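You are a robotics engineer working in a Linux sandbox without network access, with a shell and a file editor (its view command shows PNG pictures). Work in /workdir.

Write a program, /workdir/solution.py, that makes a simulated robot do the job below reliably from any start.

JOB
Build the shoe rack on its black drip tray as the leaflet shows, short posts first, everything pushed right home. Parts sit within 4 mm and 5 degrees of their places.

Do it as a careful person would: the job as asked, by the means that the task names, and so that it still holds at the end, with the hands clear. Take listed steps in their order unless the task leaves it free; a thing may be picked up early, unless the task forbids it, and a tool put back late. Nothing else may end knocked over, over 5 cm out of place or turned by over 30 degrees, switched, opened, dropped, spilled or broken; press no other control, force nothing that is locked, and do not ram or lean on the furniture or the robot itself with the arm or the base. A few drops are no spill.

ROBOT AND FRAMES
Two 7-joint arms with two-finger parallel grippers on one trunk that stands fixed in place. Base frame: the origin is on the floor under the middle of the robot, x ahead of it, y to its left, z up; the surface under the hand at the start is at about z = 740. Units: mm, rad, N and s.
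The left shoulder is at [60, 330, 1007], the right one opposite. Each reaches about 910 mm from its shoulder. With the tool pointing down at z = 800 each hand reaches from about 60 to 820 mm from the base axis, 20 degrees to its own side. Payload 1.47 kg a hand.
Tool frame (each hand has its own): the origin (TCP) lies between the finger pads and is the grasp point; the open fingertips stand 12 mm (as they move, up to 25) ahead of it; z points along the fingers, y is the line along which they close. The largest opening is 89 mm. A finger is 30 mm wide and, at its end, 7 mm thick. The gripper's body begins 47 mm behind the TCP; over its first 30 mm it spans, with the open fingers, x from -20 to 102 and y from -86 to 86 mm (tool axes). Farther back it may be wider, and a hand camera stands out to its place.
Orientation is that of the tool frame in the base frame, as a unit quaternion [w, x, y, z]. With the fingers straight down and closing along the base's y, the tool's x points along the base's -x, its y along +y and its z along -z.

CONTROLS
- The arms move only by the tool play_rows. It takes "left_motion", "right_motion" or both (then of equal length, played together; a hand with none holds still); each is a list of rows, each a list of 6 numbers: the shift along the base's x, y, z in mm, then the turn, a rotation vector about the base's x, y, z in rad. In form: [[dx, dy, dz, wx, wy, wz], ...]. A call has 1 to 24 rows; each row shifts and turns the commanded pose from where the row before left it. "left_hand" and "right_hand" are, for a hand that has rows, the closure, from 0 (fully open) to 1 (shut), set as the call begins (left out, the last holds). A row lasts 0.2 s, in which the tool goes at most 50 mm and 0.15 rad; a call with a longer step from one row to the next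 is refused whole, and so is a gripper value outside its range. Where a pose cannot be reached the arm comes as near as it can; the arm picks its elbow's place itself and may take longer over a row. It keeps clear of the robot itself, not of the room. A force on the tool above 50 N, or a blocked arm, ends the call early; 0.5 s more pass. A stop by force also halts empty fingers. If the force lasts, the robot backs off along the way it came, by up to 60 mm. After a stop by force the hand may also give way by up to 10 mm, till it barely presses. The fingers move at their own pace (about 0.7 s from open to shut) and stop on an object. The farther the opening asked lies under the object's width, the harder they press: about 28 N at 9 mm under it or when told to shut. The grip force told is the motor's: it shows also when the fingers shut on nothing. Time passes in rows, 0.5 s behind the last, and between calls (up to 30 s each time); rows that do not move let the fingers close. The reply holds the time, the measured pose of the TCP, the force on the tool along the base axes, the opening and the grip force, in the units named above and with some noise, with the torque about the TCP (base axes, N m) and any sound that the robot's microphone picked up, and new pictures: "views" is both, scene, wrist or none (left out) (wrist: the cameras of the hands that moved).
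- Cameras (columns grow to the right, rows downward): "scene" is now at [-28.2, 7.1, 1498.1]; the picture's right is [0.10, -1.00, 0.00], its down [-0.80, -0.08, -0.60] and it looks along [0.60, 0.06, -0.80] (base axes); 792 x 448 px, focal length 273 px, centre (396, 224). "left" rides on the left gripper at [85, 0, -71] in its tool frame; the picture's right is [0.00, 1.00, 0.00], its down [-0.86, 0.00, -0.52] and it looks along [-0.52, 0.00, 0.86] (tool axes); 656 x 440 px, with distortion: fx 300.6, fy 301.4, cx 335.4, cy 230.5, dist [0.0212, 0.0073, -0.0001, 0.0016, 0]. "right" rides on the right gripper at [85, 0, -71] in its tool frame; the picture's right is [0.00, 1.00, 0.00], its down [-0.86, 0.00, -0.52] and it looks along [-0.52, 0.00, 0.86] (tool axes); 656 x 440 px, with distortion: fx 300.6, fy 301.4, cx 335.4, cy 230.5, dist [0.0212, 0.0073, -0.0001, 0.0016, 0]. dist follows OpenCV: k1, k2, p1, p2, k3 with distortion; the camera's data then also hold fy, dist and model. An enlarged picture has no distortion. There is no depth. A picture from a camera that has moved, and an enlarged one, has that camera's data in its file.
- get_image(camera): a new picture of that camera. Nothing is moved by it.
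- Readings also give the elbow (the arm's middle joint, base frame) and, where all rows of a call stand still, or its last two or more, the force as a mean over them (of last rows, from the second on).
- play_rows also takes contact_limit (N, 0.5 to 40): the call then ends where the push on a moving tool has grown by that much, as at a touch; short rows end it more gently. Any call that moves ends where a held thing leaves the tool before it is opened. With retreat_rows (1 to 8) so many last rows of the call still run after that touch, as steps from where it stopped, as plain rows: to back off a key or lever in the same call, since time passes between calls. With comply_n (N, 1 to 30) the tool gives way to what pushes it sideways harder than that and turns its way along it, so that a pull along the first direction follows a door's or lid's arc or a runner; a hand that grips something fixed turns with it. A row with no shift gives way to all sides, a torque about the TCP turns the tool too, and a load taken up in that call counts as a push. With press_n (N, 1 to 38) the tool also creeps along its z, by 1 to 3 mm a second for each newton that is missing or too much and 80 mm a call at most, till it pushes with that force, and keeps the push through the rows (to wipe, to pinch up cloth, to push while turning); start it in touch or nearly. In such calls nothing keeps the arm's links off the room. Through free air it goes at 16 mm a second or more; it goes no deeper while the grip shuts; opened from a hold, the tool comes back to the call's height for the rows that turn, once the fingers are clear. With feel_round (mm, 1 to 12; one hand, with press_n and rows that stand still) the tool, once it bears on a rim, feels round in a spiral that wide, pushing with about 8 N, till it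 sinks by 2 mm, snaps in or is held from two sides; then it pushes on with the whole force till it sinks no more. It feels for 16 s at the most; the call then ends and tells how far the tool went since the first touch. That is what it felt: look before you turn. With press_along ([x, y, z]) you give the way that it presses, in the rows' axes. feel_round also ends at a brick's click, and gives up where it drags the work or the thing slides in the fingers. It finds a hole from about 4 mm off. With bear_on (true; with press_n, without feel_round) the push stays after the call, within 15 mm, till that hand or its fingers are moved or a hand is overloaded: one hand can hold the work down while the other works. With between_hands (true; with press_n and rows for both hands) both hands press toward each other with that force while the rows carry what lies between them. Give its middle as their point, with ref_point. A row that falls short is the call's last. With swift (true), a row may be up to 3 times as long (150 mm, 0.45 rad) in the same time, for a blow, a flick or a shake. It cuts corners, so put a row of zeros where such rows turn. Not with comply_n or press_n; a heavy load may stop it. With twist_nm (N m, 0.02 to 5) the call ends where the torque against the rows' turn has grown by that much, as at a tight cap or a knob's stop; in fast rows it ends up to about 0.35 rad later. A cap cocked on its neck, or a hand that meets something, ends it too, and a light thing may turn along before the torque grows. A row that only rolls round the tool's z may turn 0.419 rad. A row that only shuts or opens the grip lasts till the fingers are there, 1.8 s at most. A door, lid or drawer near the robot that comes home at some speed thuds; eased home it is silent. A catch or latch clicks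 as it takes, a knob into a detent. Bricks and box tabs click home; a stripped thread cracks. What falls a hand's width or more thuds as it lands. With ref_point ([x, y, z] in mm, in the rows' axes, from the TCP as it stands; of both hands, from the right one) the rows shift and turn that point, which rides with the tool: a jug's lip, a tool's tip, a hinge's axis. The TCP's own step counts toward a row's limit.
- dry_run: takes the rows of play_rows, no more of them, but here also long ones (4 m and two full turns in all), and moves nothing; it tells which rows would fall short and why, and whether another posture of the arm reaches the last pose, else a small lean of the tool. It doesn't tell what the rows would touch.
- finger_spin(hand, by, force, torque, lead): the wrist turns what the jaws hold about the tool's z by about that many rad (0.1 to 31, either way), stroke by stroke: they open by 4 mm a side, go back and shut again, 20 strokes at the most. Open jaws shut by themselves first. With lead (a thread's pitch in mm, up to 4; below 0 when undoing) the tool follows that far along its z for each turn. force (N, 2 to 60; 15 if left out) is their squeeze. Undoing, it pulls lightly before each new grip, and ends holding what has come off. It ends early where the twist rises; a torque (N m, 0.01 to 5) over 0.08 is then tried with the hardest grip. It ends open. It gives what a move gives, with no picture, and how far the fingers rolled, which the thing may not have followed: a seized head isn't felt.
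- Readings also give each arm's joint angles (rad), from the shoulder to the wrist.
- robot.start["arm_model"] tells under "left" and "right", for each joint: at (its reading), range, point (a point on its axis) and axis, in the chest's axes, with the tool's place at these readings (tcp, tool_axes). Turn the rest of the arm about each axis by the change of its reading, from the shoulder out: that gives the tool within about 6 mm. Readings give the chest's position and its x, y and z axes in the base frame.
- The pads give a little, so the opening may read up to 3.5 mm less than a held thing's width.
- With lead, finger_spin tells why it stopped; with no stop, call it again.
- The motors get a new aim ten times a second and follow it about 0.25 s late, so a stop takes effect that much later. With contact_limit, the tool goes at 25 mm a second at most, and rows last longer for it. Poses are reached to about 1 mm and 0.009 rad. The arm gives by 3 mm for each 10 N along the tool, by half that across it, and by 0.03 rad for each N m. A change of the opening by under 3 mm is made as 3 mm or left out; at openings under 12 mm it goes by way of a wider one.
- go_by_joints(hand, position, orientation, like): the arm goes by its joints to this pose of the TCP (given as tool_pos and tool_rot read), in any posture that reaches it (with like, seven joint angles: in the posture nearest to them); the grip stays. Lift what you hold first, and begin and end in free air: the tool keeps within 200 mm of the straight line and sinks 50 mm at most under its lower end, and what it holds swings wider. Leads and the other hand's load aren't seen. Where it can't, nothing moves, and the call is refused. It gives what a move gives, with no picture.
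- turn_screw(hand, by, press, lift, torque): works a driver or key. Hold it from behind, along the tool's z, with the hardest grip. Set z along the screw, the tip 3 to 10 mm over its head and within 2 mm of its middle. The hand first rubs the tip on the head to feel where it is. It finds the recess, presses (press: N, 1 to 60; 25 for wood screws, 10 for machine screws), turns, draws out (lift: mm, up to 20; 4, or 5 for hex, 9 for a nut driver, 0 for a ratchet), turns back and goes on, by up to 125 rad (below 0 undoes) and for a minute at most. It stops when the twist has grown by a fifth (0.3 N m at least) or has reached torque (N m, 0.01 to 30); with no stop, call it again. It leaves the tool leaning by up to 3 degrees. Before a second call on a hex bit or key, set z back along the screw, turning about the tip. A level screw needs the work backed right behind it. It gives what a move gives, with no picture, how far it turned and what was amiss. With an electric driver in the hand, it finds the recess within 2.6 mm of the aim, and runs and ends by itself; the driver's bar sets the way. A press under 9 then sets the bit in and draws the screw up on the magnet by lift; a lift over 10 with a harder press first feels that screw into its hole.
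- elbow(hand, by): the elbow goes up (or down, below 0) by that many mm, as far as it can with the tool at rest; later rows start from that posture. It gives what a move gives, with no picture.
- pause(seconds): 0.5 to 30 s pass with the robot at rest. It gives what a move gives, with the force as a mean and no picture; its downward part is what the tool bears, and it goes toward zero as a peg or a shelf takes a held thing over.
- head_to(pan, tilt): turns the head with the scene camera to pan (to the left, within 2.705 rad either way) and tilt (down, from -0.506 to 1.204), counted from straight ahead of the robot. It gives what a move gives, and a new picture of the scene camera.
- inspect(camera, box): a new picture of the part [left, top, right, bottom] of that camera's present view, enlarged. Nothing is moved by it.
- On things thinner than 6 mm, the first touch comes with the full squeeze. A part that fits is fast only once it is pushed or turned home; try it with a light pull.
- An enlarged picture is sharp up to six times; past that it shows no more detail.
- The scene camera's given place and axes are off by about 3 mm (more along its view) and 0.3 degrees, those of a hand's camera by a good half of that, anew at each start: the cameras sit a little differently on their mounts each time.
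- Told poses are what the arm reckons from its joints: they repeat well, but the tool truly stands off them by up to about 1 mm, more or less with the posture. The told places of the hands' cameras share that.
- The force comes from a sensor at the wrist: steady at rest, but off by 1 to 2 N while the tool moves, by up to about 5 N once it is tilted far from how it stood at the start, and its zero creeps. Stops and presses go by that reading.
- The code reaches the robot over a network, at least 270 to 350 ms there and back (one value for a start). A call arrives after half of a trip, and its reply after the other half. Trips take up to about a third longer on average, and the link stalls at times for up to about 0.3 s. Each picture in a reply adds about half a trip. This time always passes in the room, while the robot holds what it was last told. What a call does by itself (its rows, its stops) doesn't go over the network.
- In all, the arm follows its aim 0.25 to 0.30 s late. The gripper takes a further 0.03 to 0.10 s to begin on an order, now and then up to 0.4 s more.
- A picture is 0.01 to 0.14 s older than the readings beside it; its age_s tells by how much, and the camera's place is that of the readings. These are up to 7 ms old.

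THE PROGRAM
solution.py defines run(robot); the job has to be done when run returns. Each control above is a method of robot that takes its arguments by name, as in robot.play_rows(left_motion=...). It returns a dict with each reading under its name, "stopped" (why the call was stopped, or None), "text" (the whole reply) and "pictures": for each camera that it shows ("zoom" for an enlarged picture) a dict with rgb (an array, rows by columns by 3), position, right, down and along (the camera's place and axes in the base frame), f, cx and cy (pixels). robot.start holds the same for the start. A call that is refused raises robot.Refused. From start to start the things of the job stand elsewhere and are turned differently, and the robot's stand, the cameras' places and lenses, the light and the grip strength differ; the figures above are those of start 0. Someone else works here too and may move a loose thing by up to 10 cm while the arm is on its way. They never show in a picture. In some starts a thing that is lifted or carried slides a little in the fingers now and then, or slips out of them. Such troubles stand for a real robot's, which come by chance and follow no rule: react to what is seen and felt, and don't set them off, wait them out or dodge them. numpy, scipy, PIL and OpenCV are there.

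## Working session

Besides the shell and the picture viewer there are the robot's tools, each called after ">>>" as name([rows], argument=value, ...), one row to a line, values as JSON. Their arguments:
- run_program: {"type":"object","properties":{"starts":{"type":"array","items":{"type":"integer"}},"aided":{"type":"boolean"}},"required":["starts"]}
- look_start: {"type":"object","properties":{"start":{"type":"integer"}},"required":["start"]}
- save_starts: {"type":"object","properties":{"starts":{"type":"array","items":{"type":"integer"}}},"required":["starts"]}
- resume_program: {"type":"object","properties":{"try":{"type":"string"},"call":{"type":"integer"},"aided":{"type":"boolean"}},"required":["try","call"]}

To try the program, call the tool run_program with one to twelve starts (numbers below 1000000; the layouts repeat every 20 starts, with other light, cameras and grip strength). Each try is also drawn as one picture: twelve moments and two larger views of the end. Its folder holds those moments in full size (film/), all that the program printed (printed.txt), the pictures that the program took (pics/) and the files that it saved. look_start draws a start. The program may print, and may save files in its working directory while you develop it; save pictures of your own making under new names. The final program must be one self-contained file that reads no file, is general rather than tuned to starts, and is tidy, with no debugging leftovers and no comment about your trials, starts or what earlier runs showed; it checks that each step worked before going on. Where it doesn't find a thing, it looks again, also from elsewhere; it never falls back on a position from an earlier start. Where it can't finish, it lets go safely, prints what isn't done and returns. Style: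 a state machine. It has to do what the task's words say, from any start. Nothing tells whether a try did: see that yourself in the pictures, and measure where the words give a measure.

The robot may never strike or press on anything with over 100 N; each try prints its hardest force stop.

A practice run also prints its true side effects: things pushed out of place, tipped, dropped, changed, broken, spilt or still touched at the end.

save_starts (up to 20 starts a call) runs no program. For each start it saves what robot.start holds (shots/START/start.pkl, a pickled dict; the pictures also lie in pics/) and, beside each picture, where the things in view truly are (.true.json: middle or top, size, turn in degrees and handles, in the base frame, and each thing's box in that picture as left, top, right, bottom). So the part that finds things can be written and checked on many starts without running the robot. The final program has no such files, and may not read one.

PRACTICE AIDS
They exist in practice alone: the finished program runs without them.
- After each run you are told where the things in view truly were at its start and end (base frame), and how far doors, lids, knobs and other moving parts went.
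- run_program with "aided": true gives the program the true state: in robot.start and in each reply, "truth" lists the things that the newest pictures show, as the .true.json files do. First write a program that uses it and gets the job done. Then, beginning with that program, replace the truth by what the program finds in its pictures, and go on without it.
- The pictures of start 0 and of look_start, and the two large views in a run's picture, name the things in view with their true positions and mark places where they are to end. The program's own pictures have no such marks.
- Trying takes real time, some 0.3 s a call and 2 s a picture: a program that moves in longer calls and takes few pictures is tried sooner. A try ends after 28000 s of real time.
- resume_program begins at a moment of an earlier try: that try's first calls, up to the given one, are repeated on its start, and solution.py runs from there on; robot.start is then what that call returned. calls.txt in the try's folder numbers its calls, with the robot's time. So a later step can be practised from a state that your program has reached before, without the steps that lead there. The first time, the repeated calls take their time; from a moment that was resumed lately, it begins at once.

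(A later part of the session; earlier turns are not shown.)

```bash
cd /workdir && cat src/c_vision.py src/d_hand.py
```

```text
# ---------------------------------------------------------------------------------- vision

class Picture:
    def __init__(self, data):
        self.rgb = data["rgb"].astype(np.float32)
        self.eye = np.array(data["position"], float)
        self.axes = np.array([data["right"], data["down"], data["along"]], float)
        self.focal = np.array([data["f"], data.get("fy", data["f"])])
        self.centre = np.array([data["cx"], data["cy"]])
        self.distortion = np.zeros(5) if data.get("dist") is None else data["dist"]

    def pixels(self, points):
        local = (points - self.eye) @ self.axes.T
        depth = np.maximum(local[..., 2], 1)
        x, y = np.clip(local[..., 0] / depth, -2, 2), np.clip(local[..., 1] / depth, -2, 2)
        k1, k2, p1, p2, k3 = self.distortion
        r2 = x * x + y * y
        gain = 1 + r2 * (k1 + r2 * (k2 + r2 * k3))
        bent = np.stack([x * gain + 2 * p1 * x * y + p2 * (r2 + 2 * x * x),
                         y * gain + 2 * p2 * x * y + p1 * (r2 + 2 * y * y)], -1)
        return (self.centre - 0.5 + self.focal * bent).astype(np.float32)

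    def sample(self, image, points):
        """What an image of this picture's size shows at a grid of points; NaN outside it."""
        return cv2.remap(image, self.pixels(points), None, cv2.INTER_LINEAR, borderValue=np.nan)

    def votes(self, mark, search, step):
        """How well the mark's edges agree with the picture at each shift in its level plane."""
        line = np.arange(-search - 24, search + 24 + step / 2, step)
        grid = mark.point + np.stack(np.meshgrid(line, line, 0), -1)[:, :, 0]
        flat = self.sample(self.rgb[..., mark.pattern.channels].max(-1), grid)
        slope_y, slope_x = np.nan_to_num(np.gradient(
            np.log(cv2.GaussianBlur(flat, (0, 0), 0.3 / step) + 20), step))
        sight = (mark.point - self.eye) / (mark.point[2] - self.eye[2])
        points, brighter = (yawed(vectors, mark.yaw) for vectors in mark.pattern[:2])
        points = (points - np.outer(points[:, 2], sight)) / step + len(line) // 2
        shown = brighter @ sight < mark.pattern.hiding_slant
        half = round(search / step)
        votes = np.zeros((2 * half + 1, 2 * half + 1), np.float32)
        for point, (x, y, _) in zip(points[shown], brighter[shown]):
            slope = sum(share * cv2.getRectSubPix(image, votes.shape, point[:2])
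                        for share, image in ((x, slope_x), (y, slope_y)))
            votes += slope / (np.abs(slope) + 0.15) / shown.sum()
        return votes

    def find(self, mark, search, step=0.2):
        """Where the mark lies in its level plane; None if nowhere."""
        votes, half = self.votes(mark, search, step), round(search / step)
        if votes.max() < 0.5:
            return None
        _, blobs = cv2.connectedComponents((votes > 0.8 * votes.max()).astype(np.uint8))
        weights = (votes - 0.8 * votes.max()) * (blobs == blobs.flat[votes.argmax()])
        row, column = (np.indices(votes.shape) * weights).sum((1, 2)) / weights.sum()
        return mark.point + step * np.array([column - half, row - half, 0])


class Survey:
    """Maps of the table from several pictures: a place is filled if no picture sees through it."""

    CELL = 2.0
    GRID = np.stack(np.meshgrid(np.arange(160, 1000, CELL), np.arange(-750, 900, CELL), 0,
                                indexing="ij"), -1)[:, :, 0].astype(np.float32)
    FINGER_ROW = 270

    def __init__(self, pictures):
        self.views = [(picture, self.channels(picture)) for picture in pictures]
        bare = cv2.medianBlur((self.hull("grey", TABLE + 4) < 0.3).astype(np.uint8), 5)
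        self.free = self.CELL * cv2.distanceTransform(bare, cv2.DIST_L2, 3)
        inner = (self.free > 15).astype(np.uint8)
        if not inner.any():
            raise Trouble("the table is not to be seen")
        self.table = cv2.fillConvexPoly(inner, cv2.convexHull(cv2.findNonZero(inner)), 1) > 0
        self.left_edge = self.GRID[self.table][:, 1].max() + 15

    def channels(self, picture):
        """How far each pixel is from the table's yellow, and how black, blue or wooden."""
        rgb = cv2.GaussianBlur(picture.rgb, (0, 0), 0.7)
        rgb[self.FINGER_ROW:] = np.nan
        red, green, blue = np.moveaxis(rgb, -1, 0)
        total = red + green + blue + 30
        yellow = ((red + green) / 2 - blue) / total
        table = yellow > 0.8 * np.nanpercentile(yellow, 93)
        grey = np.clip(1 - yellow / max(np.median(yellow[table]), 0.15), 0, 1)
        dark = np.clip(2 - 2 * red / np.median(red[table]), 0, 1)
        blueness = np.clip(5 * (blue - red) / total, 0, 1)
        channels = {"grey": grey, "blue": blueness, "black": grey * dark * (1 - blueness**2),
                    "wood": np.clip(1.5 - 4 * np.abs(grey - 0.45), 0, 1) * (1 - dark)}
        return {name: image.astype(np.float32) for name, image in channels.items()}

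    def layers(self, channel, z):
        return np.array([picture.sample(channels[channel], self.GRID + z * UP)
                         for picture, channels in self.views])

    def hull(self, channel, z):
        return np.nan_to_num(np.fmin.reduce(self.layers(channel, z)), nan=1.0)

    def mean(self, channel, z):
        layers = self.layers(channel, z)
        return np.nansum(layers, 0) / np.maximum(np.isfinite(layers).sum(0, np.float32), 1)

    def narrow(self, plan, width):
        """Keeps what is narrower than this on a map."""
        disc = cv2.getStructuringElement(cv2.MORPH_ELLIPSE, (round(width / self.CELL) | 1,) * 2)
        return cv2.morphologyEx(plan, cv2.MORPH_TOPHAT, disc)

    def room(self, points):
        """How far the bare table reaches round all of these points."""
        cells = np.round((points[:, :2] - self.GRID[0, 0, :2]) / self.CELL).astype(int)
        return self.free[tuple(np.clip(cells, 0, np.array(self.free.shape) - 1).T)].min()

    def match(self, kind, z, plan, yaws, least):
        """Yields things of this kind whose outline stands out on the map, the clearest first."""
        span = max(abs(x) + length + width + radius
                   for x, _, length, width, radius, _ in kind.shape) + 14
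        line = np.arange(-(span // self.CELL), span // self.CELL + 1) * self.CELL
        patch = np.stack(np.meshgrid(line, line, indexing="ij"), -1)
        best, best_yaw = np.zeros_like(plan), np.zeros_like(plan)
        for yaw in yaws:
            gap = beside(patch, kind((0, 0, 0), yaw).solids()).min(-1)
            inside, around = (gap < -0.5) * 1.0, ((gap > 2) & (gap < 12)) * 1.0
            kernel = inside / inside.sum() - around / around.sum()
            score = cv2.filter2D(plan, -1, kernel, borderType=cv2.BORDER_REPLICATE)
            best_yaw[score > best] = yaw
            best = np.maximum(best, score)
        while best.max() > least:
            cell = np.unravel_index(best.argmax(), best.shape)
            thing = kind(self.GRID[cell] + z * UP, best_yaw[cell])
            best[beside(self.GRID, thing.solids()).min(-1) < 18] = 0
            yield thing

    def tray(self):
        plan = self.mean("black", TABLE + 10)
        return next(self.match(Tray, TABLE, plan, np.arange(-90, 90, 2), 0.4), None)

    def holder(self):
        plan = self.narrow(self.mean("wood", TABLE + 28), 80)
        return next(self.match(Holder, TABLE, plan, np.arange(-90, 90, 2), 0.3), None)

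    def bystanders(self, tray):
        """The things on the table that are only in the way."""
        black = self.hull("black", TABLE + 4) * self.table
        pale = np.where(self.table, self.hull("grey", TABLE + 4) * (black < 0.5), 0.8)
        cards = self.match(Leaflet, TABLE, pale, np.arange(-30, 31, 2), 0.3)
        cards = (card for card in cards if card.middle[0] > tray.middle[0])
        spools = self.match(Spool, TABLE, self.narrow(black, 90), [0], 0.4)
        return [*itertools.islice(cards, 1), *filter(tray.apart_from, spools)]

    def rails(self):
        blue = self.mean("blue", TABLE + 22) > 0.3
        plan = self.narrow(self.hull("grey", TABLE + 22), 60) * blue * self.table
        return self.match(Rail, TABLE + 22, plan, np.arange(0, 360, 3), 0.48)

    def tubes(self):
        blue = cv2.dilate(self.hull("blue", TABLE + 22), np.ones((7, 7))) > 0.3
        grey = np.ma.median(np.ma.masked_invalid(self.layers("grey", TABLE + 20)), 0).filled(1)
        plan = self.narrow(grey, 60) * ~blue * self.table
        return self.match(Tube, TABLE + 20, plan, np.arange(-90, 90, 1.5), 0.38)


# ---------------------------------------------------------------------------------- hands

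@functools.cache
def gripper_balls(opening):
    """The gripper with its camera, in the tool frame."""
    pad, tip = opening / 2, 24.5 - 12.5 * (max(opening - 20, 0) / 69) ** 2
    link = np.linspace((pad + 11, tip - 45), (min(pad + 44, 78), -50), 6)
    finger = np.array([*box_balls((-15, pad + 1, tip - 15), (15, pad + 7, tip - 1), 8),
                       *box_balls((-15, pad + 1, tip - 50), (15, pad + 13, tip - 15), 12),
                       *((x, y, z, 10) for x in (-8, 8) for y, z in (*link, (link[-1, 0], -66)))])
    return np.array([*finger, *finger * [1, -1, 1, 1],
                     *box_balls((-23, -52, -77), (23, 52, -48), 13),
                     *box_balls((-53, -20, -110), (-30, 20, -73), 13),
                     *box_balls((70, -16, -97), (108, 16, -58), 13),
                     *((0, y, z, 38) for y in (-20, 20) for z in (-95, -125)),
                     *((0, 0, z, 50) for z in (-160, -200, -240))])


class Linkage:
    """An arm's joints at some angles. The arm follows a row with the least turn of them."""

    def __init__(self, start, name, angles):
        model = start["arm_model"][name]
        self.angles, self.axes = np.array(model["at"]), np.array(model["axis"])
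        self.points = np.vstack([model["point"], model["tcp"]]) + start["chest position"]
        self.limits = np.array(model["range"]).T
        self.turn(angles - self.angles)

    @property
    def elbow(self):
        return self.points[3]

    def turn(self, turns):
        self.angles = self.angles + turns
        self.points, self.axes = self.points.copy(), self.axes.copy()
        for joint, angle in enumerate(turns):
            turn, pivot = cv2.Rodrigues(angle * self.axes[joint])[0], self.points[joint]
            self.points[joint:] = pivot + (self.points[joint:] - pivot) @ turn.T
            self.axes[joint:] = self.axes[joint:] @ turn.T

    def jacobian(self):
        return np.hstack([np.cross(self.axes, self.points[7] - self.points[:7]), self.axes]).T

    def swivelled(self, way):
        """Yields the arm with its elbow ever higher (way 1) or lower (-1) and the tool at rest."""
        arm = copy.copy(self)
        for _ in range(12):
            idle = np.linalg.svd(arm.jacobian())[2][-1]
            climb = idle[:2] @ np.cross(arm.axes[:2], arm.elbow - arm.points[1])[:, 2]
            if abs(climb) < 6 + 4 * way:
                return
            arm.turn(0.16 * way * np.sign(climb) * idle)
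            yield copy.copy(arm)

    def unease(self, rows, wall, solids):
        """How near the rows bring the arm to its limits, to lined-up joints and to the room."""
        arm, angles, forearm = copy.copy(self), [], []
        for row in rows:
            arm.turn(np.linalg.pinv(arm.jacobian()) @ row)
            angles.append(arm.angles)
            axis = arm.axes[4] * np.sign(arm.axes[4] @ (arm.elbow - arm.points[4]))
            forearm += [(*(arm.points[4] + step * axis), 50) for step in (85, 170, 255, 340)]
        least, most, forearm = np.min(angles, 0), np.max(angles, 0), np.array(forearm)
        play = np.delete(np.minimum(least - self.limits[0], self.limits[1] - most), 3)
        excess = [*(1 - play / 0.4), 1 - least[1] / 0.6, 0.6 - least[5],
                  (forearm[:, 1].max() + 45 - wall) / 20, 2 - clearance(forearm, solids) / 20]
        return (np.maximum(excess, 0) ** 2).sum()


class Hand:
    """One arm with its gripper and wrist camera."""

    STRETCH, FOLD = 649, 185            # how far the wrist can be from the shoulder
    TWIST = (-170, 115)                 # of the left hand from straight out; the right mirrors it
    REST = [-1.85, 1.0, 2.25, 1.9, -0.8, 1.9, 0.3]
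    MARGIN = 18

    def __init__(self, robot, name, bystanders):
        self.robot, self.name, self.bystanders = robot, name, bystanders
        self.side = 1 if name == "left" else -1
        self.reading = dict(robot.start)
        self.shoulder = np.add(robot.start["chest position"], (60, 330 * self.side, 0))
        self.home = np.array([400, 480 * self.side, 1120, 0, 10, 0], float)
        self.wall = 690                 # y that no part of the arm is to pass
        self.missed = []                # places that the wrist failed to reach
        self.at_home = False
        self.load = None                # balls of the held part in the tool frame
        self.camera = Picture(robot.start["pictures"][name])
        self.mount = (self.camera.eye - self.pose[:3]) @ attitude(self.pose)
        self.view_axes = self.camera.axes @ attitude(self.pose)
        self.mount_error = None         # shift and rotation vector in the tool frame

    @property
    def pose(self):
        w, x, y, z = self.reading[f"{self.name}_tool_rot"]
        matrix = Rotation.from_quat([x, y, z, w]).as_matrix()
        return self.unwound(pose_of(self.reading[f"{self.name}_tool_pos"], matrix))

    @property
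    def opening(self):
        return self.reading[f"{self.name}_finger_gap"]

    # What the arm can reach, and the room that it takes.

    def azimuth(self, poses):
        offset = poses[..., :2] - self.shoulder[:2]
        return np.degrees(np.arctan2(offset[..., 1], offset[..., 0]))

    def twist(self, poses):
        middle = np.mean(self.TWIST)
        return middle + wrap(self.side * (poses[..., 3] - self.azimuth(poses)) - middle)

    def unwound(self, pose):
        """The same pose, with the heading that lies within the wrist's range."""
        return np.array([*pose[:3], self.azimuth(pose) + self.side * self.twist(pose), *pose[4:]])

    def wrist(self, poses):
        along = attitude(poses)[:, :, 2]
        flange = poses[:, :3] - 247 * along
        back = self.shoulder - flange
        return flange + 76 * unit(back - along * (back * along).sum(1, keepdims=True))

    def spare(self, poses):
        """How much farther out and how much farther in the wrist could go."""
        offset = self.wrist(poses) - self.shoulder
        from_base = np.hypot(np.hypot(offset[:, 0], offset[:, 1]), np.maximum(offset[:, 2], 0))
        return self.STRETCH - np.linalg.norm(offset, axis=1), from_base - self.FOLD

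    def strain(self, poses):
        """How awkward each pose is for the arm; infinite if out of reach."""
        (outward, inward), twist, wrist = self.spare(poses), self.twist(poses), self.wrist(poses)
        ahead = wrist[:, 0] - self.shoulder[0] - 70
        strain = sum(np.maximum(60 - room, 0) / 30 for room in (outward, inward + 10, ahead))
        strain += ((twist - np.mean(self.TWIST) / 2) / 120) ** 2
        strain += sum(3 * (np.linalg.norm(wrist - place, axis=1) < 50) for place in self.missed)
        rooms = (outward - 12, inward, ahead, twist - self.TWIST[0], self.TWIST[1] - twist)
        return np.where(np.min(rooms, 0) > 0, strain, np.inf)

    def tool_balls(self):
        balls = gripper_balls(round(self.opening))
        return balls if self.load is None else np.vstack([balls, self.load])

    def body(self, poses, balls):
        """The tool's balls at each pose, with the wrist and the lowest that the forearm can lie."""
        wrist = self.wrist(poses)
        back = unit(self.shoulder - wrist)
        arm = [np.c_[wrist + step * back, np.full(len(poses), 68)] for step in (0, 60, 120, 180)]
        return np.hstack([carried(balls, poses), np.stack(arm, 1)])

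    def overhang(self, body):
        """How far a body reaches past the wall at each of its poses."""
        return (body[..., 1] + body[..., 3]).max(-1) - self.wall

    # Moving.

    def call(self, control, **arguments):
        """Gives the robot an order, and makes sure that a held part is still held as it was."""
        opening = self.opening
        try:
            reply = getattr(self.robot, control)(**arguments)
        except self.robot.Refused as refusal:
            raise Trouble(f"{control} was refused: {refusal}") from refusal
        self.reading.update(reply)
        if self.load is not None and self.opening < 4:
            self.load = None
            raise Trouble("the part slipped out of the fingers")
        if self.load is not None and self.opening < opening - 5:
            self.load[:, :3] -= 20 * UP @ attitude(self.pose)
            raise Trouble("the part slipped down to the fingertips")
        return reply

    def play(self, rows, **options):
        """Plays rows; returns whether they ended early at a touch that was allowed for."""
        self.at_home = False
        for first in range(0, len(rows), 24):
            motion = {f"{self.name}_motion": np.array(rows[first:first + 24], float).tolist()}
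            stopped = self.call("play_rows", **motion, **options)["stopped"]
            if stopped and not options.keys() & {"contact_limit", "press_n"}:
                raise Trouble(f"the {self.name} arm was stopped: {stopped}")
            if stopped:
                return True
        return False

    def rows_through(self, path, pace=1.0):
        """Rows that lead through the poses, starting and ending gently."""
        path = np.vstack([self.pose, path])
        path[:, 3] = np.unwrap(path[:, 3], period=360)
        steps = np.abs(np.diff(path, axis=0)) / pace
        lengths = np.maximum(np.linalg.norm(steps[:, :3], axis=1) / 34, steps[:, 3:].sum(1) / 5.8)
        marks = np.r_[0, np.cumsum(lengths)]
        share = np.linspace(0, 1, int(marks[-1]) + 2)
        eased = (share - 0.4 * np.sin(2 * np.pi * share) / (2 * np.pi)) * marks[-1]
        poses = np.array([np.interp(eased, marks, column) for column in path.T]).T
        turns = attitude(poses[1:]) @ attitude(poses[:-1]).transpose(0, 2, 1)
        return np.hstack([np.diff(poses[:, :3], axis=0), Rotation.from_matrix(turns).as_rotvec()])

    def glide(self, path):
        self.play(self.rows_through(path))

    def steer(self, path, onward, solids):
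        """Glides along the path, in legs if need be, with the elbow set for it and the way on."""
        rows = self.rows_through([*path, *onward])
        arm = Linkage(self.robot.start, self.name, self.reading[f"{self.name}_joint angles"])
        options = [(arm.unease(rows, self.wall, solids), 0.0)]
        for way in (1, -1) if options[0][0] > 0.25 else ():
            options += [(other.unease(rows, self.wall, solids) + 0.04 * step,
                         other.elbow[2] - arm.elbow[2])
                        for step, other in enumerate(arm.swivelled(way), 2)]
        unease, by = min(options)
        if unease > 0.8 and len(rows) > 12 and len(path) > 4:
            self.steer(path[:len(path) // 2], [], solids)
            self.steer(path[len(path) // 2:], onward, solids)
        else:
            if abs(by) > 3:
                self.call("elbow", hand=self.name, by=float(by))
            self.glide(path)

    def route(self, goal, solids, pull):
        """Poses that lead round the shoulder, drawn in by so much half way, and over everything."""
        start = self.pose
        path = np.linspace(start, goal, 16)
        angle = np.radians(np.linspace(*self.azimuth(path[[0, -1]]), len(path)))
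        outward = np.c_[np.cos(angle), np.sin(angle)]
        radius = np.linspace(*np.hypot(*(path[[0, -1], :2] - self.shoulder[:2]).T), len(path))
        radius -= pull * np.sin(np.linspace(0, np.pi, len(path)))
        dodge = np.zeros((len(path), 2))
        for _ in range(3):
            path[:, :2] = self.shoulder[:2] + radius[:, None] * outward - dodge
            bodies = self.body(path, self.tool_balls())
            level = max(path[:, 2] + [lift_needed(body, solids, self.MARGIN) for body in bodies])
            path[:, 2] = np.maximum(np.linspace(start[2], goal[2], len(path)), level)
            far, near = self.spare(path[1:-1])
            radius[1:-1] += np.maximum(-near, 0) - np.maximum(12 - far, 0)
            dodge[1:-1, 1] += np.maximum(self.overhang(bodies[1:-1]), 0)
        return path

    def travel(self, goal, solids):
        """Goes to the goal or to just above it, rather in front of a bystander than over it."""
        goal = self.unwound(goal)
        for pull in (0, 40, 80, 130, 200):
            path = self.route(goal, solids, pull)
            body = self.body(path[3:-3], self.tool_balls())
            if all(clearance(body, thing.solids()) > self.MARGIN + 8 for thing in self.bystanders):
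                break
        if path[0, 2] > self.pose[2] + 3:
            self.glide(path[:1])
        self.steer(path[1:], [goal], solids)
        if np.linalg.norm(self.pose[:3] - path[-1, :3]) > 15:
            self.missed.extend(self.wrist(path[-1:]))
            raise Trouble(f"the {self.name} arm fell short of its goal")

    def line_up(self, goal, solids):
        """Comes to rest exactly above the goal."""
        self.travel(goal, solids)
        above = at_height(goal, self.pose[2])
        for _ in range(4):
            if np.linalg.norm(self.pose[:2] - goal[:2]) < 1.2:
                return
            self.glide([above])
        if np.linalg.norm(self.pose[:2] - goal[:2]) > 2:
            self.missed.extend(self.wrist(above[None]))
            raise Trouble(f"the {self.name} arm does not get above its goal")

    def ease(self, goal, limit=2.5):
        """Goes slowly to the pose or till it touches; returns whether it touched."""
        return self.play(self.rows_through([goal], pace=0.3), contact_limit=limit)

    def lower(self, z, limit=2.5):
        return self.ease(at_height(self.pose, z), limit)

    def step_over(self, goal):
        """Takes the held part's weight off its seat, shifts it to the goal and lowers it there."""
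        start = self.pose + 3 * RISE
        self.glide([start])
        self.glide([at_height(goal, start[2])])
        self.lower(goal[2] - 1)

    def press(self, force, circle=None, **options):
        """Pushes straight down, at will going round a small circle and back to its middle."""
        path = [] if circle is None else [yawed((circle, 0, 0), yaw) for yaw in range(0, 405, 45)]
        steps = np.diff([(0, 0, 0), *path, *[(0, 0, 0)] * 3], axis=0)
        self.play(np.hstack([steps, 0 * steps]), press_n=force, press_along=[0, 0, -1], **options)

    def open_to(self, opening):
        self.play([[0] * 6], **{f"{self.name}_hand": 1 - opening / FULL_OPENING})

    def rise(self, solids):
        """Goes straight up till the hand is clear, and opens it wide if it is empty."""
        balls = self.tool_balls()
        if self.load is None:
            balls = np.vstack([balls, gripper_balls(FULL_OPENING)])
        lift = lift_needed(self.body(self.pose[None], balls), solids, self.MARGIN)
        if lift > 1:
            self.glide([self.pose + lift * RISE])
        if self.load is None and self.opening < FULL_OPENING - 5:
            self.open_to(FULL_OPENING)

    def go_home(self, solids=None):
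        """Parks the arm in its usual posture, by way of rows when the solids are known."""
        if self.at_home:
            return
        if solids is not None:
            self.rise(solids)
            self.travel(self.home, solids)
        x, y, z, w = Rotation.from_matrix(attitude(self.home)).as_quat().tolist()
        self.call("go_by_joints", hand=self.name, position=self.home[:3].tolist(),
                  orientation=[w, x, y, z], like=self.REST)
        self.at_home = True

    # Looking.

    def free_sights(self):
        """Directions in the tool frame in which the camera sees past the fingers and load."""
        grid = itertools.product(np.linspace(-0.72, 0.72, 25), np.linspace(-0.48, 0.48, 17), [1])
        sights = unit(np.array(list(grid)) @ self.view_axes)
        balls = self.tool_balls() - (*self.mount, 0)
        balls = balls[balls[:, :3] @ self.view_axes[2] > 35]
        apart = np.linalg.norm(sights[:, None] - unit(balls[:, :3]), axis=2)
        hidden = (balls[:, 3] + 3) / np.linalg.norm(balls[:, :3], axis=1)
        return sights[(apart > hidden + 0.12).all(1)]

    def viewpoint(self, point, work, solids, slant, leeway):
        """A pose with a free, steep view of the point; without leeway at the work's angles."""
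        sights, distances = self.free_sights(), np.arange(135, 440, 25)
        choices = [work[3:]]
        if leeway:
            choices += itertools.product(work[3] + np.arange(-135, 181, 45), (15, 30), [0])
        options = []
        for angles in choices:
            turn = attitude([0, 0, 0, *angles])
            rays = -sights @ turn.T
            costs = (4 * np.linalg.norm(rays[:, :2] / np.maximum(rays[:, 2:], 0.1) - slant, axis=1)
                     + 2 * np.linalg.norm(sights - self.view_axes[2], axis=1)
                     + np.abs(angles - work[3:]) @ [1 / 120, 1 / 50, 1 / 50])
            for index in np.argsort(costs)[:60]:
                options += [(costs[index] + distance / 150, *rays[index],
                             *(point + distance * rays[index] - turn @ self.mount), *angles)
                            for distance in distances]
        costs, rays, poses = np.split(np.array(options), [1, 4], axis=1)
        costs = costs[:, 0] + self.strain(poses) / 3
        for index in np.argsort(costs)[:np.isfinite(costs).sum()]:
            ray = np.c_[point + np.outer(np.arange(30, 200, 10), rays[index]), np.zeros(17)]
            if clearance(ray, solids) > 9:
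                body = self.body(poses[[index]], self.tool_balls())
                if self.overhang(body) < 0 and clearance(body, solids) > self.MARGIN + 3:
                    return poses[index]
        raise Unseen(f"the {self.name} camera has no free view of {np.round(point)}")

    def corrected(self, data):
        picture = Picture(data)
        if self.mount_error is not None:
            turn = attitude(self.pose)
            picture.eye += turn @ self.mount_error[:3]
            picture.axes = Rotation.from_rotvec(turn @ self.mount_error[3:]).apply(picture.axes)
        return picture

    def picture(self):
        return self.corrected(self.call("get_image", camera=self.name)["pictures"][self.name])

    def close_up(self, point, work, solids, slant=(0, 0), span=50, leeway=True):
        """Moves the camera over the point and takes an enlarged picture of its surroundings."""
        self.travel(self.viewpoint(point, work, solids, slant, leeway), solids)
        local = self.view_axes @ ((point - self.pose[:3]) @ attitude(self.pose) - self.mount)
        size = np.array(self.camera.rgb.shape[1::-1])
        half = size * np.clip(self.camera.focal[0] * span / local[2] / size[1], 0.09, 0.5)
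        centre = self.camera.centre + self.camera.focal * local[:2] / local[2]
        centre = np.clip(centre, half, size - half)
        box = np.r_[centre - half, centre + half].round().astype(int).tolist()
        return self.corrected(self.call("inspect", camera=self.name, box=box)["pictures"]["zoom"])

    def sight(self, mark, work, solids, slant=(0, 0), leeway=True):
        """Finds the mark, from a second side if need be; returns the camera's place and its own."""
        for aside, search in (((0, 0), 14), ((-0.1, -0.1 * self.side), 22)):
            picture = self.close_up(mark.point, work, solids, np.add(slant, aside), search + 32,
                                    leeway)
            point = picture.find(mark, search)
            if point is not None:
                return picture.eye, point
        raise Unseen(f"nothing is to be seen where expected at {np.round(mark.point)}")

    def locate(self, mark, work, solids, slants):
        """Where the mark is, and how high, by views from these slants."""
        sights = [self.sight(mark, work, solids, yawed((slant, 0, 0), mark.yaw)[:2])
                  for slant in slants]
        return crossing([(eye, unit(seen - eye)) for eye, seen in sights], mark.point[2])

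    def calibrate(self, mark, solids):
        """Finds how the camera really sits on the hand, from views of one mark from many sides."""
        views = []
        for twist, tilt, slant in ((0, 30, 0), (70, 25, 0), (70, 8, 0.3), (0, 8, -0.3),
                                   (-70, 30, -0.3), (-70, 8, 0), (-140, 8, 0)):
            work = np.array([*mark.point, self.azimuth(mark.point) + self.side * twist, tilt, 0])
            eye, point = self.sight(mark, work, solids, yawed((slant, 0, 0), work[3])[:2], False)
            views.append((attitude(self.pose), eye, point))
            mark = mark._replace(point=point)

        def misfit(guess):
            error, target = guess[:6], mark.point + guess[6:]
            misses = []
            for turn, eye, point in views:
                ray = unit(Rotation.from_rotvec(turn @ error[3:]).apply(point - eye))
                misses.append(np.cross(target - eye - turn @ error[:3], ray) / 0.15)
            return np.r_[np.ravel(misses), error / np.repeat([1.2, 0.002], 3), guess[8] / 0.7]

        fit = least_squares(misfit, np.zeros(9), x_scale="jac")
        if np.abs(fit.fun).max() > 10:
            raise Trouble(f"the {self.name} camera's views of the tray disagree")
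        self.mount_error = fit.x[:6]
```

```bash
cd /workdir && cat src/e_job.py
```

```text
# ---------------------------------------------------------------------------------- the job

class State(enum.Enum):
    SURVEY = "survey"
    CALIBRATE = "calibrate"
    COUNT_POSTS = "count_posts"
    PLAN = "plan"
    FETCH = "fetch"
    AIM = "aim"
    SEAT = "seat"
    CHECK = "check"
    STRAIGHTEN = "straighten"
    NUDGE = "nudge"
    PUT_BACK = "put_back"
    SET_ASIDE = "set_aside"
    FINISH = "finish"
    DONE = "done"


@dataclass
class Move:
    """One part's way from where it is to a slot or, with no slot, to a handier place."""

    cost: float
    hand: Hand
    hold: Hold
    part: Part
    take: Spin
    goal: Part
    put: Spin
    slot: Slot = None
    entry: Part = None      # where the seats really stand
    pinch: float = 0.0      # how much too close together they stand


class Builder:
    MOST_TROUBLES = 14
    MOST_NUDGES = 3
    JOINT_DEPTH = 20
    TABLE_TOP = (500, 0, 0, 900, 1500, 0, TABLE)
    # Where each hand stops for the survey: x, y toward its own side, and two tilts.
    STATIONS = {"left": ((400, 480, 5, 44), (490, 290, 44, 5), (420, 80, 5, 44)),
                "right": ((420, 400, 5, 44), (490, 150, 44, 5))}

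    def __init__(self, robot):
        self.todo = list(all_slots())
        self.built, self.loose, self.bystanders = [], [], []
        self.hands = [Hand(robot, name, self.bystanders) for name in ("left", "right")]
        self.tray = self.holder = self.map = self.move = None
        self.troubles = self.nudges = 0
        self.upright = False
        self.failures = Counter()

    def run(self):
        state = State.SURVEY
        while state is not State.DONE:
            try:
                state = getattr(self, state.value)()
            except Trouble as trouble:
                print(f"{state.value}: {trouble}")
                state = self.recover(state)

    def recover(self, failed):
        """The state to go on with after trouble."""
        self.troubles += 1
        move = self.move
        if move is not None:
            self.failures[move.hand, type(move.part), move.hold.flip, move.hold.tilt] += 1
            if move.hand.load is not None:
                return State.SET_ASIDE if failed is State.PUT_BACK else State.PUT_BACK
        return State.DONE if failed is State.FINISH else self.fresh_start()

    def fresh_start(self):
        return State.SURVEY if self.troubles < self.MOST_TROUBLES else State.FINISH

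    def kit(self, ahead=0):
        """The things of the job as they stand now, or once so many more slots are filled."""
        placed = [slot.part(self.tray) for slot in self.built + self.todo[:ahead]]
        return [self.tray, self.holder, *self.loose, *placed]

    def solids(self, things=None):
        """All that stands in the way."""
        things = (things or self.kit()) + self.bystanders
        return np.vstack([self.TABLE_TOP, *(thing.solids() for thing in things)])

    def clear_hands(self):
        for hand in sorted(self.hands, key=lambda hand: hand.pose[2]):
            hand.go_home(None if self.tray is None else self.solids())

    def take_up(self, move):
        """Makes this the present move, with the other hand out of the way."""
        if move is None:
            raise Trouble("neither hand reaches the top of the rack")
        if self.move is None or self.move.hand is not move.hand:
            self.clear_hands()
        self.move = move

    # Finding things.

    def survey(self):
        """Maps the table with both wrist cameras, each time from slightly other places."""
        self.move = None
        self.clear_hands()
        shift = 25 * np.array([np.sin(2.4 * self.troubles), np.sin(1.3 * self.troubles)])
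        pictures = []
        for hand in self.hands:
            for x, y, *tilts in self.STATIONS[hand.name]:
                for tilt in tilts:
                    hand.glide([[x + shift[0], hand.side * y + shift[1], hand.home[2], 0, tilt, 0]])
                    pictures.append(hand.picture())
            hand.glide([hand.home])
        self.map = Survey(pictures)
        self.hands[0].wall = self.map.left_edge + 60
        tray, holder = self.map.tray(), self.map.holder()
        if tray is None or holder is None:
            raise Trouble("the tray or the post holder is not to be seen")
        if self.tray is not None and abs(wrap(tray.yaw - self.tray.yaw)) > 90:
            tray.yaw += 180
        if self.tray is None or tray.distance(self.tray) > 9:
            self.tray = tray
        self.holder = holder
        self.bystanders[:] = self.map.bystanders(tray)
        wanted, self.loose = Counter(slot.kind for slot in self.todo), []
        for kind, parts in ((Rail, self.map.rails()), (Tube, self.map.tubes())):
            self.loose += itertools.islice(filter(tray.apart_from, parts), wanted[kind])
        if any(issubclass(slot.kind, Post) for slot in self.todo):
            self.loose += holder.posts(LongPost)
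        return State.CALIBRATE

    def calibrate(self):
        for hand in self.hands:
            if hand.mount_error is None:
                self.clear_hands()
                socket = min(self.tray.marks(), key=lambda mark: np.linalg.norm(
                    mark.point[:2] - (520, 150 * hand.side)))
                hand.calibrate(socket, self.solids())
        return State.COUNT_POSTS

    def count_posts(self):
        """Looks which holes of the holder have a long post, a short one or none."""
        if any(issubclass(slot.kind, Post) for slot in self.todo):
            self.clear_hands()
            hand, solids, found = self.hands[0], self.solids(), []
            for posts in zip(self.holder.posts(LongPost), self.holder.posts(ShortPost)):
                top = posts[0].marks()[0].point
                picture = hand.close_up(top, np.r_[top, 0, 20, 0], solids, span=55)
                for post in posts:
                    mark = post.marks()[0]
                    point = picture.find(mark, 14)
                    if point is not None:
                        post.follow([mark.point], [point])
                        found.append(post)
                        break
            self.loose = [part for part in self.loose if not isinstance(part, Post)] + found
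        return State.PLAN

    def look(self, marks, work, spare=False):
        """Where close looks show the marks; if one can be spared, None stands for it."""
        solids, seen = self.solids(), []
        for mark in marks:
            try:
                seen.append(self.move.hand.sight(mark, work, solids)[1])
            except Unseen:
                if not spare or any(point is None for point in seen):
                    raise
                seen.append(None)
        return seen

    @staticmethod
    def pin_down(thing, marks, seen, tolerance):
        """Corrects a thing's place by where the marks that go with it are seen."""
        pairs = [(mark.point, point) for mark, point in zip(marks, seen) if point is not None]
        if thing.follow(*zip(*pairs)) > tolerance:
            raise Trouble(f"what is seen does not fit the {thing.name}")

    # Planning.

    def grips(self, site, ahead=0):
        """For each hand and hold that suits a part at this site: its cost and the best spin."""
        others = [thing for thing in self.kit(ahead) if thing is not site]
        highest = max(thing.solids()[:, 6].max() for thing in others)
        ceiling = highest + Hand.MARGIN + site.half_height - site.middle[2]
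        solids = self.solids(others)
        solids = solids[beside(site.middle, solids) < 450]
        balls = gripper_balls(site.opening)
        best = {}
        for hold in site.holds:
            poses = np.array([site.stance(hold, spin) for spin in site.spins])
            taste = ((hold.tilt - 25) / 35) ** 2 + abs(hold.offset) / 60 + np.abs(poses[:, 5]) / 50
            for hand in self.hands:
                costs = taste + np.maximum(hand.strain(poses),
                                           hand.strain(poses + max(ceiling, 40) * RISE))
                costs += 2 * self.failures[hand, type(site), hold.flip, hold.tilt]
                for index in np.argsort(costs):
                    least = best.get((hand, hold), (np.inf,))[0]
                    if costs[index] >= least:
                        break
                    body = hand.body(poses[[index]], balls)
                    gap = min(clearance(body, solids), -hand.overhang(body)[0])
                    cost = costs[index] + max(9 - gap, 0) / 3
                    if gap > 1.5 and cost < least:
                        best[hand, hold] = cost, site.spins[index]
        return best

    @staticmethod
    def best_move(part, takes, goal, puts):
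        moves = (Move(takes[key][0] + puts[key][0], *key, part, takes[key][1], goal, puts[key][1])
                 for key in takes if key in puts)
        return min(moves, key=lambda move: move.cost, default=None)

    def plan(self):
        """Chooses the part for the next slot, leaving suitable ones for the later slots."""
        if not self.todo:
            return State.STRAIGHTEN
        self.move = None
        kind = self.todo[0].kind
        parts = [part for part in self.loose if type(part) is kind]
        if not parts:
            raise Trouble(f"no {kind.name} is to be seen")
        moves = []
        for ahead, slot in enumerate(self.todo):
            if slot.kind is kind and len(moves) < len(parts):
                goal = slot.part(self.tray)
                puts = self.grips(goal, ahead)
                moves.append([self.best_move(part, self.grips(part, ahead), goal, puts)
                              for part in parts])
        costs = np.array([[move.cost if move else 20.0 for move in row] for row in moves])
        costs[0] *= 1.5
        self.move = moves[0][linear_sum_assignment(costs)[1][0]]
        if self.move is None:
            self.move = self.detour(parts, self.todo[0].part(self.tray))
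        else:
            self.move.slot = self.todo[0]
        return State.FETCH

    def detour(self, parts, goal):
        """A move to a free spot on the table from which a part can go on to the goal."""
        kind, solids, options = type(goal), self.solids()[1:], []
        takes, puts = [self.grips(part) for part in parts], self.grips(goal)
        spots = [kind((x, y, TABLE + kind.half_height), yaw) for x in range(300, 800, 40)
                 for y in range(-500, 700, 40) for yaw in range(0, 360, 30)]
        spots.sort(key=lambda spot: np.linalg.norm(spot.middle[:2] - (450, 200)))
        for spot in spots:
            outline = spot.at(np.array(kind.balls)[:, :3])
            if self.map.room(outline) < 40 or beside(outline, solids).min() < 40:
                continue
            grips = self.grips(spot)
            onward = self.best_move(spot, grips, goal, puts)
            if onward is not None:
                moves = (self.best_move(*source, spot, grips) for source in zip(parts, takes))
                options += [(move.cost + onward.cost, move) for move in moves if move]
            if len(options) > 60:
                break
        if not options:
            raise Trouble(f"neither hand can bring a {kind.name} to its place")
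        return min(options, key=lambda option: option[0])[1]

    # Handling.

    def grasp(self):
        """Closes the fingers on the part, and notes just where they have it."""
        hand, part, hold = self.move.hand, self.move.part, self.move.hold._replace(sag=0)
        pose = part.stance(hold, self.move.take)
        hand.open_to(part.opening)
        hand.line_up(pose, self.solids())
        if hand.lower(pose[2], 6) and hand.pose[2] > pose[2] + 3:
            raise Trouble(f"the fingers met something above the {part.name}")
        hand.open_to(0)
        if abs(hand.opening - part.width) > 3:
            hand.open_to(part.opening)
            raise Trouble(f"the fingers did not close on the {part.name}")
        miss = yawed((hand.pose - pose)[:3], -pose[3])[0]
        self.move.hold = hold._replace(offset=hold.offset + miss)

    def fetch(self):
        move, part = self.move, self.move.part
        self.clear_hands()
        seen = self.look(part.marks(), part.stance(move.hold, move.take))
        self.pin_down(part, part.marks(), seen, 2.5)
        self.grasp()
        move.hand.load = part.load(move.hand.pose)
        self.loose.remove(part)
        move.hand.rise(self.solids())
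        if isinstance(part, Post):
            self.note_slide()
        return State.AIM

    def note_slide(self):
        """Looks how far at the least the lifted post has slid in the fingers, and allows for it."""
        move, hand, post = self.move, self.move.hand, self.move.part
        cap = post.marks()[0].point + (hand.pose - post.stance(move.hold, move.take))[:3]
        picture = hand.picture()
        slide = max(range(0, 46, 2), key=lambda slide: picture.votes(
            Mark(cap - slide * UP, hand.pose[3], HELD_CAP), 1.6, 0.4).max())
        move.hold = move.hold._replace(sag=max(slide - 6, 0))
        hand.load = post.load(post.stance(move.hold, move.take))

    def aim(self):
        """Measures the seats with the part in hand."""
        move, slot = self.move, self.move.slot
        move.entry = move.goal
        if slot is not None:
            marks = slot.marks(self.tray)
            spare = len(marks) > 2 or (len(marks) == 2 and self.tray.measured)
            seen = self.look(marks, move.goal.stance(move.hold, move.put), spare)
            if not (slot.sways and self.tray.measured):
                self.pin_down(self.tray, marks, seen, 7 if slot.sways else 4)
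                self.tray.measured = True
            move.goal = slot.part(self.tray)
            move.entry, move.pinch = slot.entry(self.tray, seen)
        return State.SEAT

    def set_down(self, place, spin):
        """Lowers the held part, and works it in if it sticks; returns whether it is in."""
        hand, pose = self.move.hand, place.stance(self.move.hold, spin)
        hand.line_up(pose, self.solids())
        hand.lower(pose[2] - 1)
        # A part that has slid down in the fingers lands early, be it in its seat or on the rim.
        early = hand.pose[2] - pose[2]
        slide = max(early if early < self.JOINT_DEPTH - 6 else early - self.JOINT_DEPTH, 0)
        for search in ({"circle": 0}, {"circle": 1.5}, {"circle": 3}, {"feel_round": 4}):
            if hand.pose[2] < pose[2] + slide + place.proud:
                return True
            hand.press(8, **search)
        return hand.pose[2] < pose[2] + slide + place.proud

    def lay_in(self, tube, spin):
        """Dips one end of the tube into the rail that leans in more, and pushes that rail out
        till the other end can come down too; returns whether it is in."""
        hand, pose = self.move.hand, tube.stance(self.move.hold, spin)
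        side = 1 if yawed(self.move.goal.middle - tube.middle, -tube.yaw)[0] > 0 else -1
        shift = max(self.move.pinch / 2 + 2.5, 1)
        dipped = tube.swung(pose, -side * (shift + 1), 15.5, side * 3.6)
        hand.line_up(dipped, self.solids())
        hand.lower(dipped[2])
        for push in side * (shift + np.array([0, 3, 6])):
            pushed = tube.swung(pose, push, 15.5, side * 3.6)
            hand.glide([at_height(hand.pose, pushed[2]), pushed])
            hand.ease(tube.swung(pose, push, -1, 0))
            if hand.pose[2] < pose[2] + tube.proud:
                return True
        return False

    def let_go(self):
        self.move.hand.load = None
        self.move.hand.open_to(self.move.part.opening)

    def seat(self):
        """Puts the part in, draws it and whatever carries it square, and pushes it home."""
        move, hand = self.move, self.move.hand
        insert = self.lay_in if move.slot and move.slot.kind is Tube else self.set_down
        if not insert(move.entry, move.put):
            raise Trouble(f"the {move.part.name} does not go into its seat")
        pose = move.goal.stance(move.hold, move.put)
        askew = np.abs(wrap(hand.pose - pose) * [1, 1, 0, 2, 0, 0]).max() > 1.3
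        if askew and not isinstance(move.part, Post):
            hand.step_over(pose)
        hand.press(move.part.push)
        self.let_go()
        if move.slot is None:
            self.loose.append(move.goal)
            return State.PLAN
        self.built.append(self.todo.pop(0))
        return State.CHECK

    def check(self):
        """Looks whether the part is there and right home. One that stands proud is taken again."""
        move, part, solids = self.move, self.move.goal, self.solids()
        move.hand.rise(solids)
        work, offsets = part.stance(move.hold, move.put), []
        for mark in part.marks():
            with contextlib.suppress(Unseen):
                offsets.append(move.hand.locate(mark, work, solids, part.slants) - mark.point)
        if offsets and np.max(offsets, 0)[2] < 3.5:
            print(f"{move.slot.label}: in place")
            return State.PLAN
        self.todo.insert(0, self.built.pop())
        if not offsets:
            raise Trouble(f"the {move.slot.label} is not to be seen in its place")
        print(f"{move.slot.label}: not right home")
        move.part, move.take = type(part)(part.middle + np.mean(offsets, 0), part.yaw), move.put
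        self.loose.append(move.part)
        self.troubles += 1
        return State.FETCH if self.troubles < self.MOST_TROUBLES else State.FINISH

    def straighten(self):
        """Looks whether the top rails stand over their places, and draws back one that leans."""
        rails = [slot.part(self.tray) for slot in self.built if slot.kind is Rail and slot.sways]
        for rail in rails:
            moves = [self.find_sleeve(Sleeve(rail.at((x, 0, 0)), rail.yaw)) for x in (-98, 98)]
            if np.linalg.norm(sum(move.part.middle - move.goal.middle for move in moves) / 2) > 3.2:
                self.nudges += 1
                if self.nudges > self.MOST_NUDGES:
                    return State.FINISH
                self.take_up(max(moves, key=lambda move: move.part.distance(move.goal)))
                return State.NUDGE
        self.upright = True
        return State.FINISH

    def find_sleeve(self, goal):
        """The move that would bring a sleeve from where it is seen to its place."""
        grips = self.grips(goal)
        self.take_up(self.best_move(copy.deepcopy(goal), grips, goal, grips))
        seen = self.look(goal.marks(), goal.stance(self.move.hold, self.move.put))
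        self.pin_down(self.move.part, goal.marks(), seen, 1)
        return self.move

    def nudge(self):
        move = self.move
        self.grasp()
        move.hand.glide([move.goal.stance(move.hold, move.put)])
        self.let_go()
        move.hand.rise(self.solids())
        return State.STRAIGHTEN

    def put_back(self):
        self.set_down(self.move.part, self.move.take)
        self.let_go()
        self.loose.append(self.move.part)
        return self.fresh_start()

    def set_aside(self):
        """Lowers a part that cannot be put back onto whatever is under it."""
        try:
            self.move.hand.lower(TABLE, 3)
        finally:
            self.let_go()
        return self.fresh_start()

    def finish(self):
        undone = [slot.label for slot in self.todo] + ["top tier upright"] * (not self.upright)
        print("Not done: " + ", ".join(undone) if undone else "The rack is built.")
        self.clear_hands()
        return State.DONE


def run(robot):
    Builder(robot).run()
```

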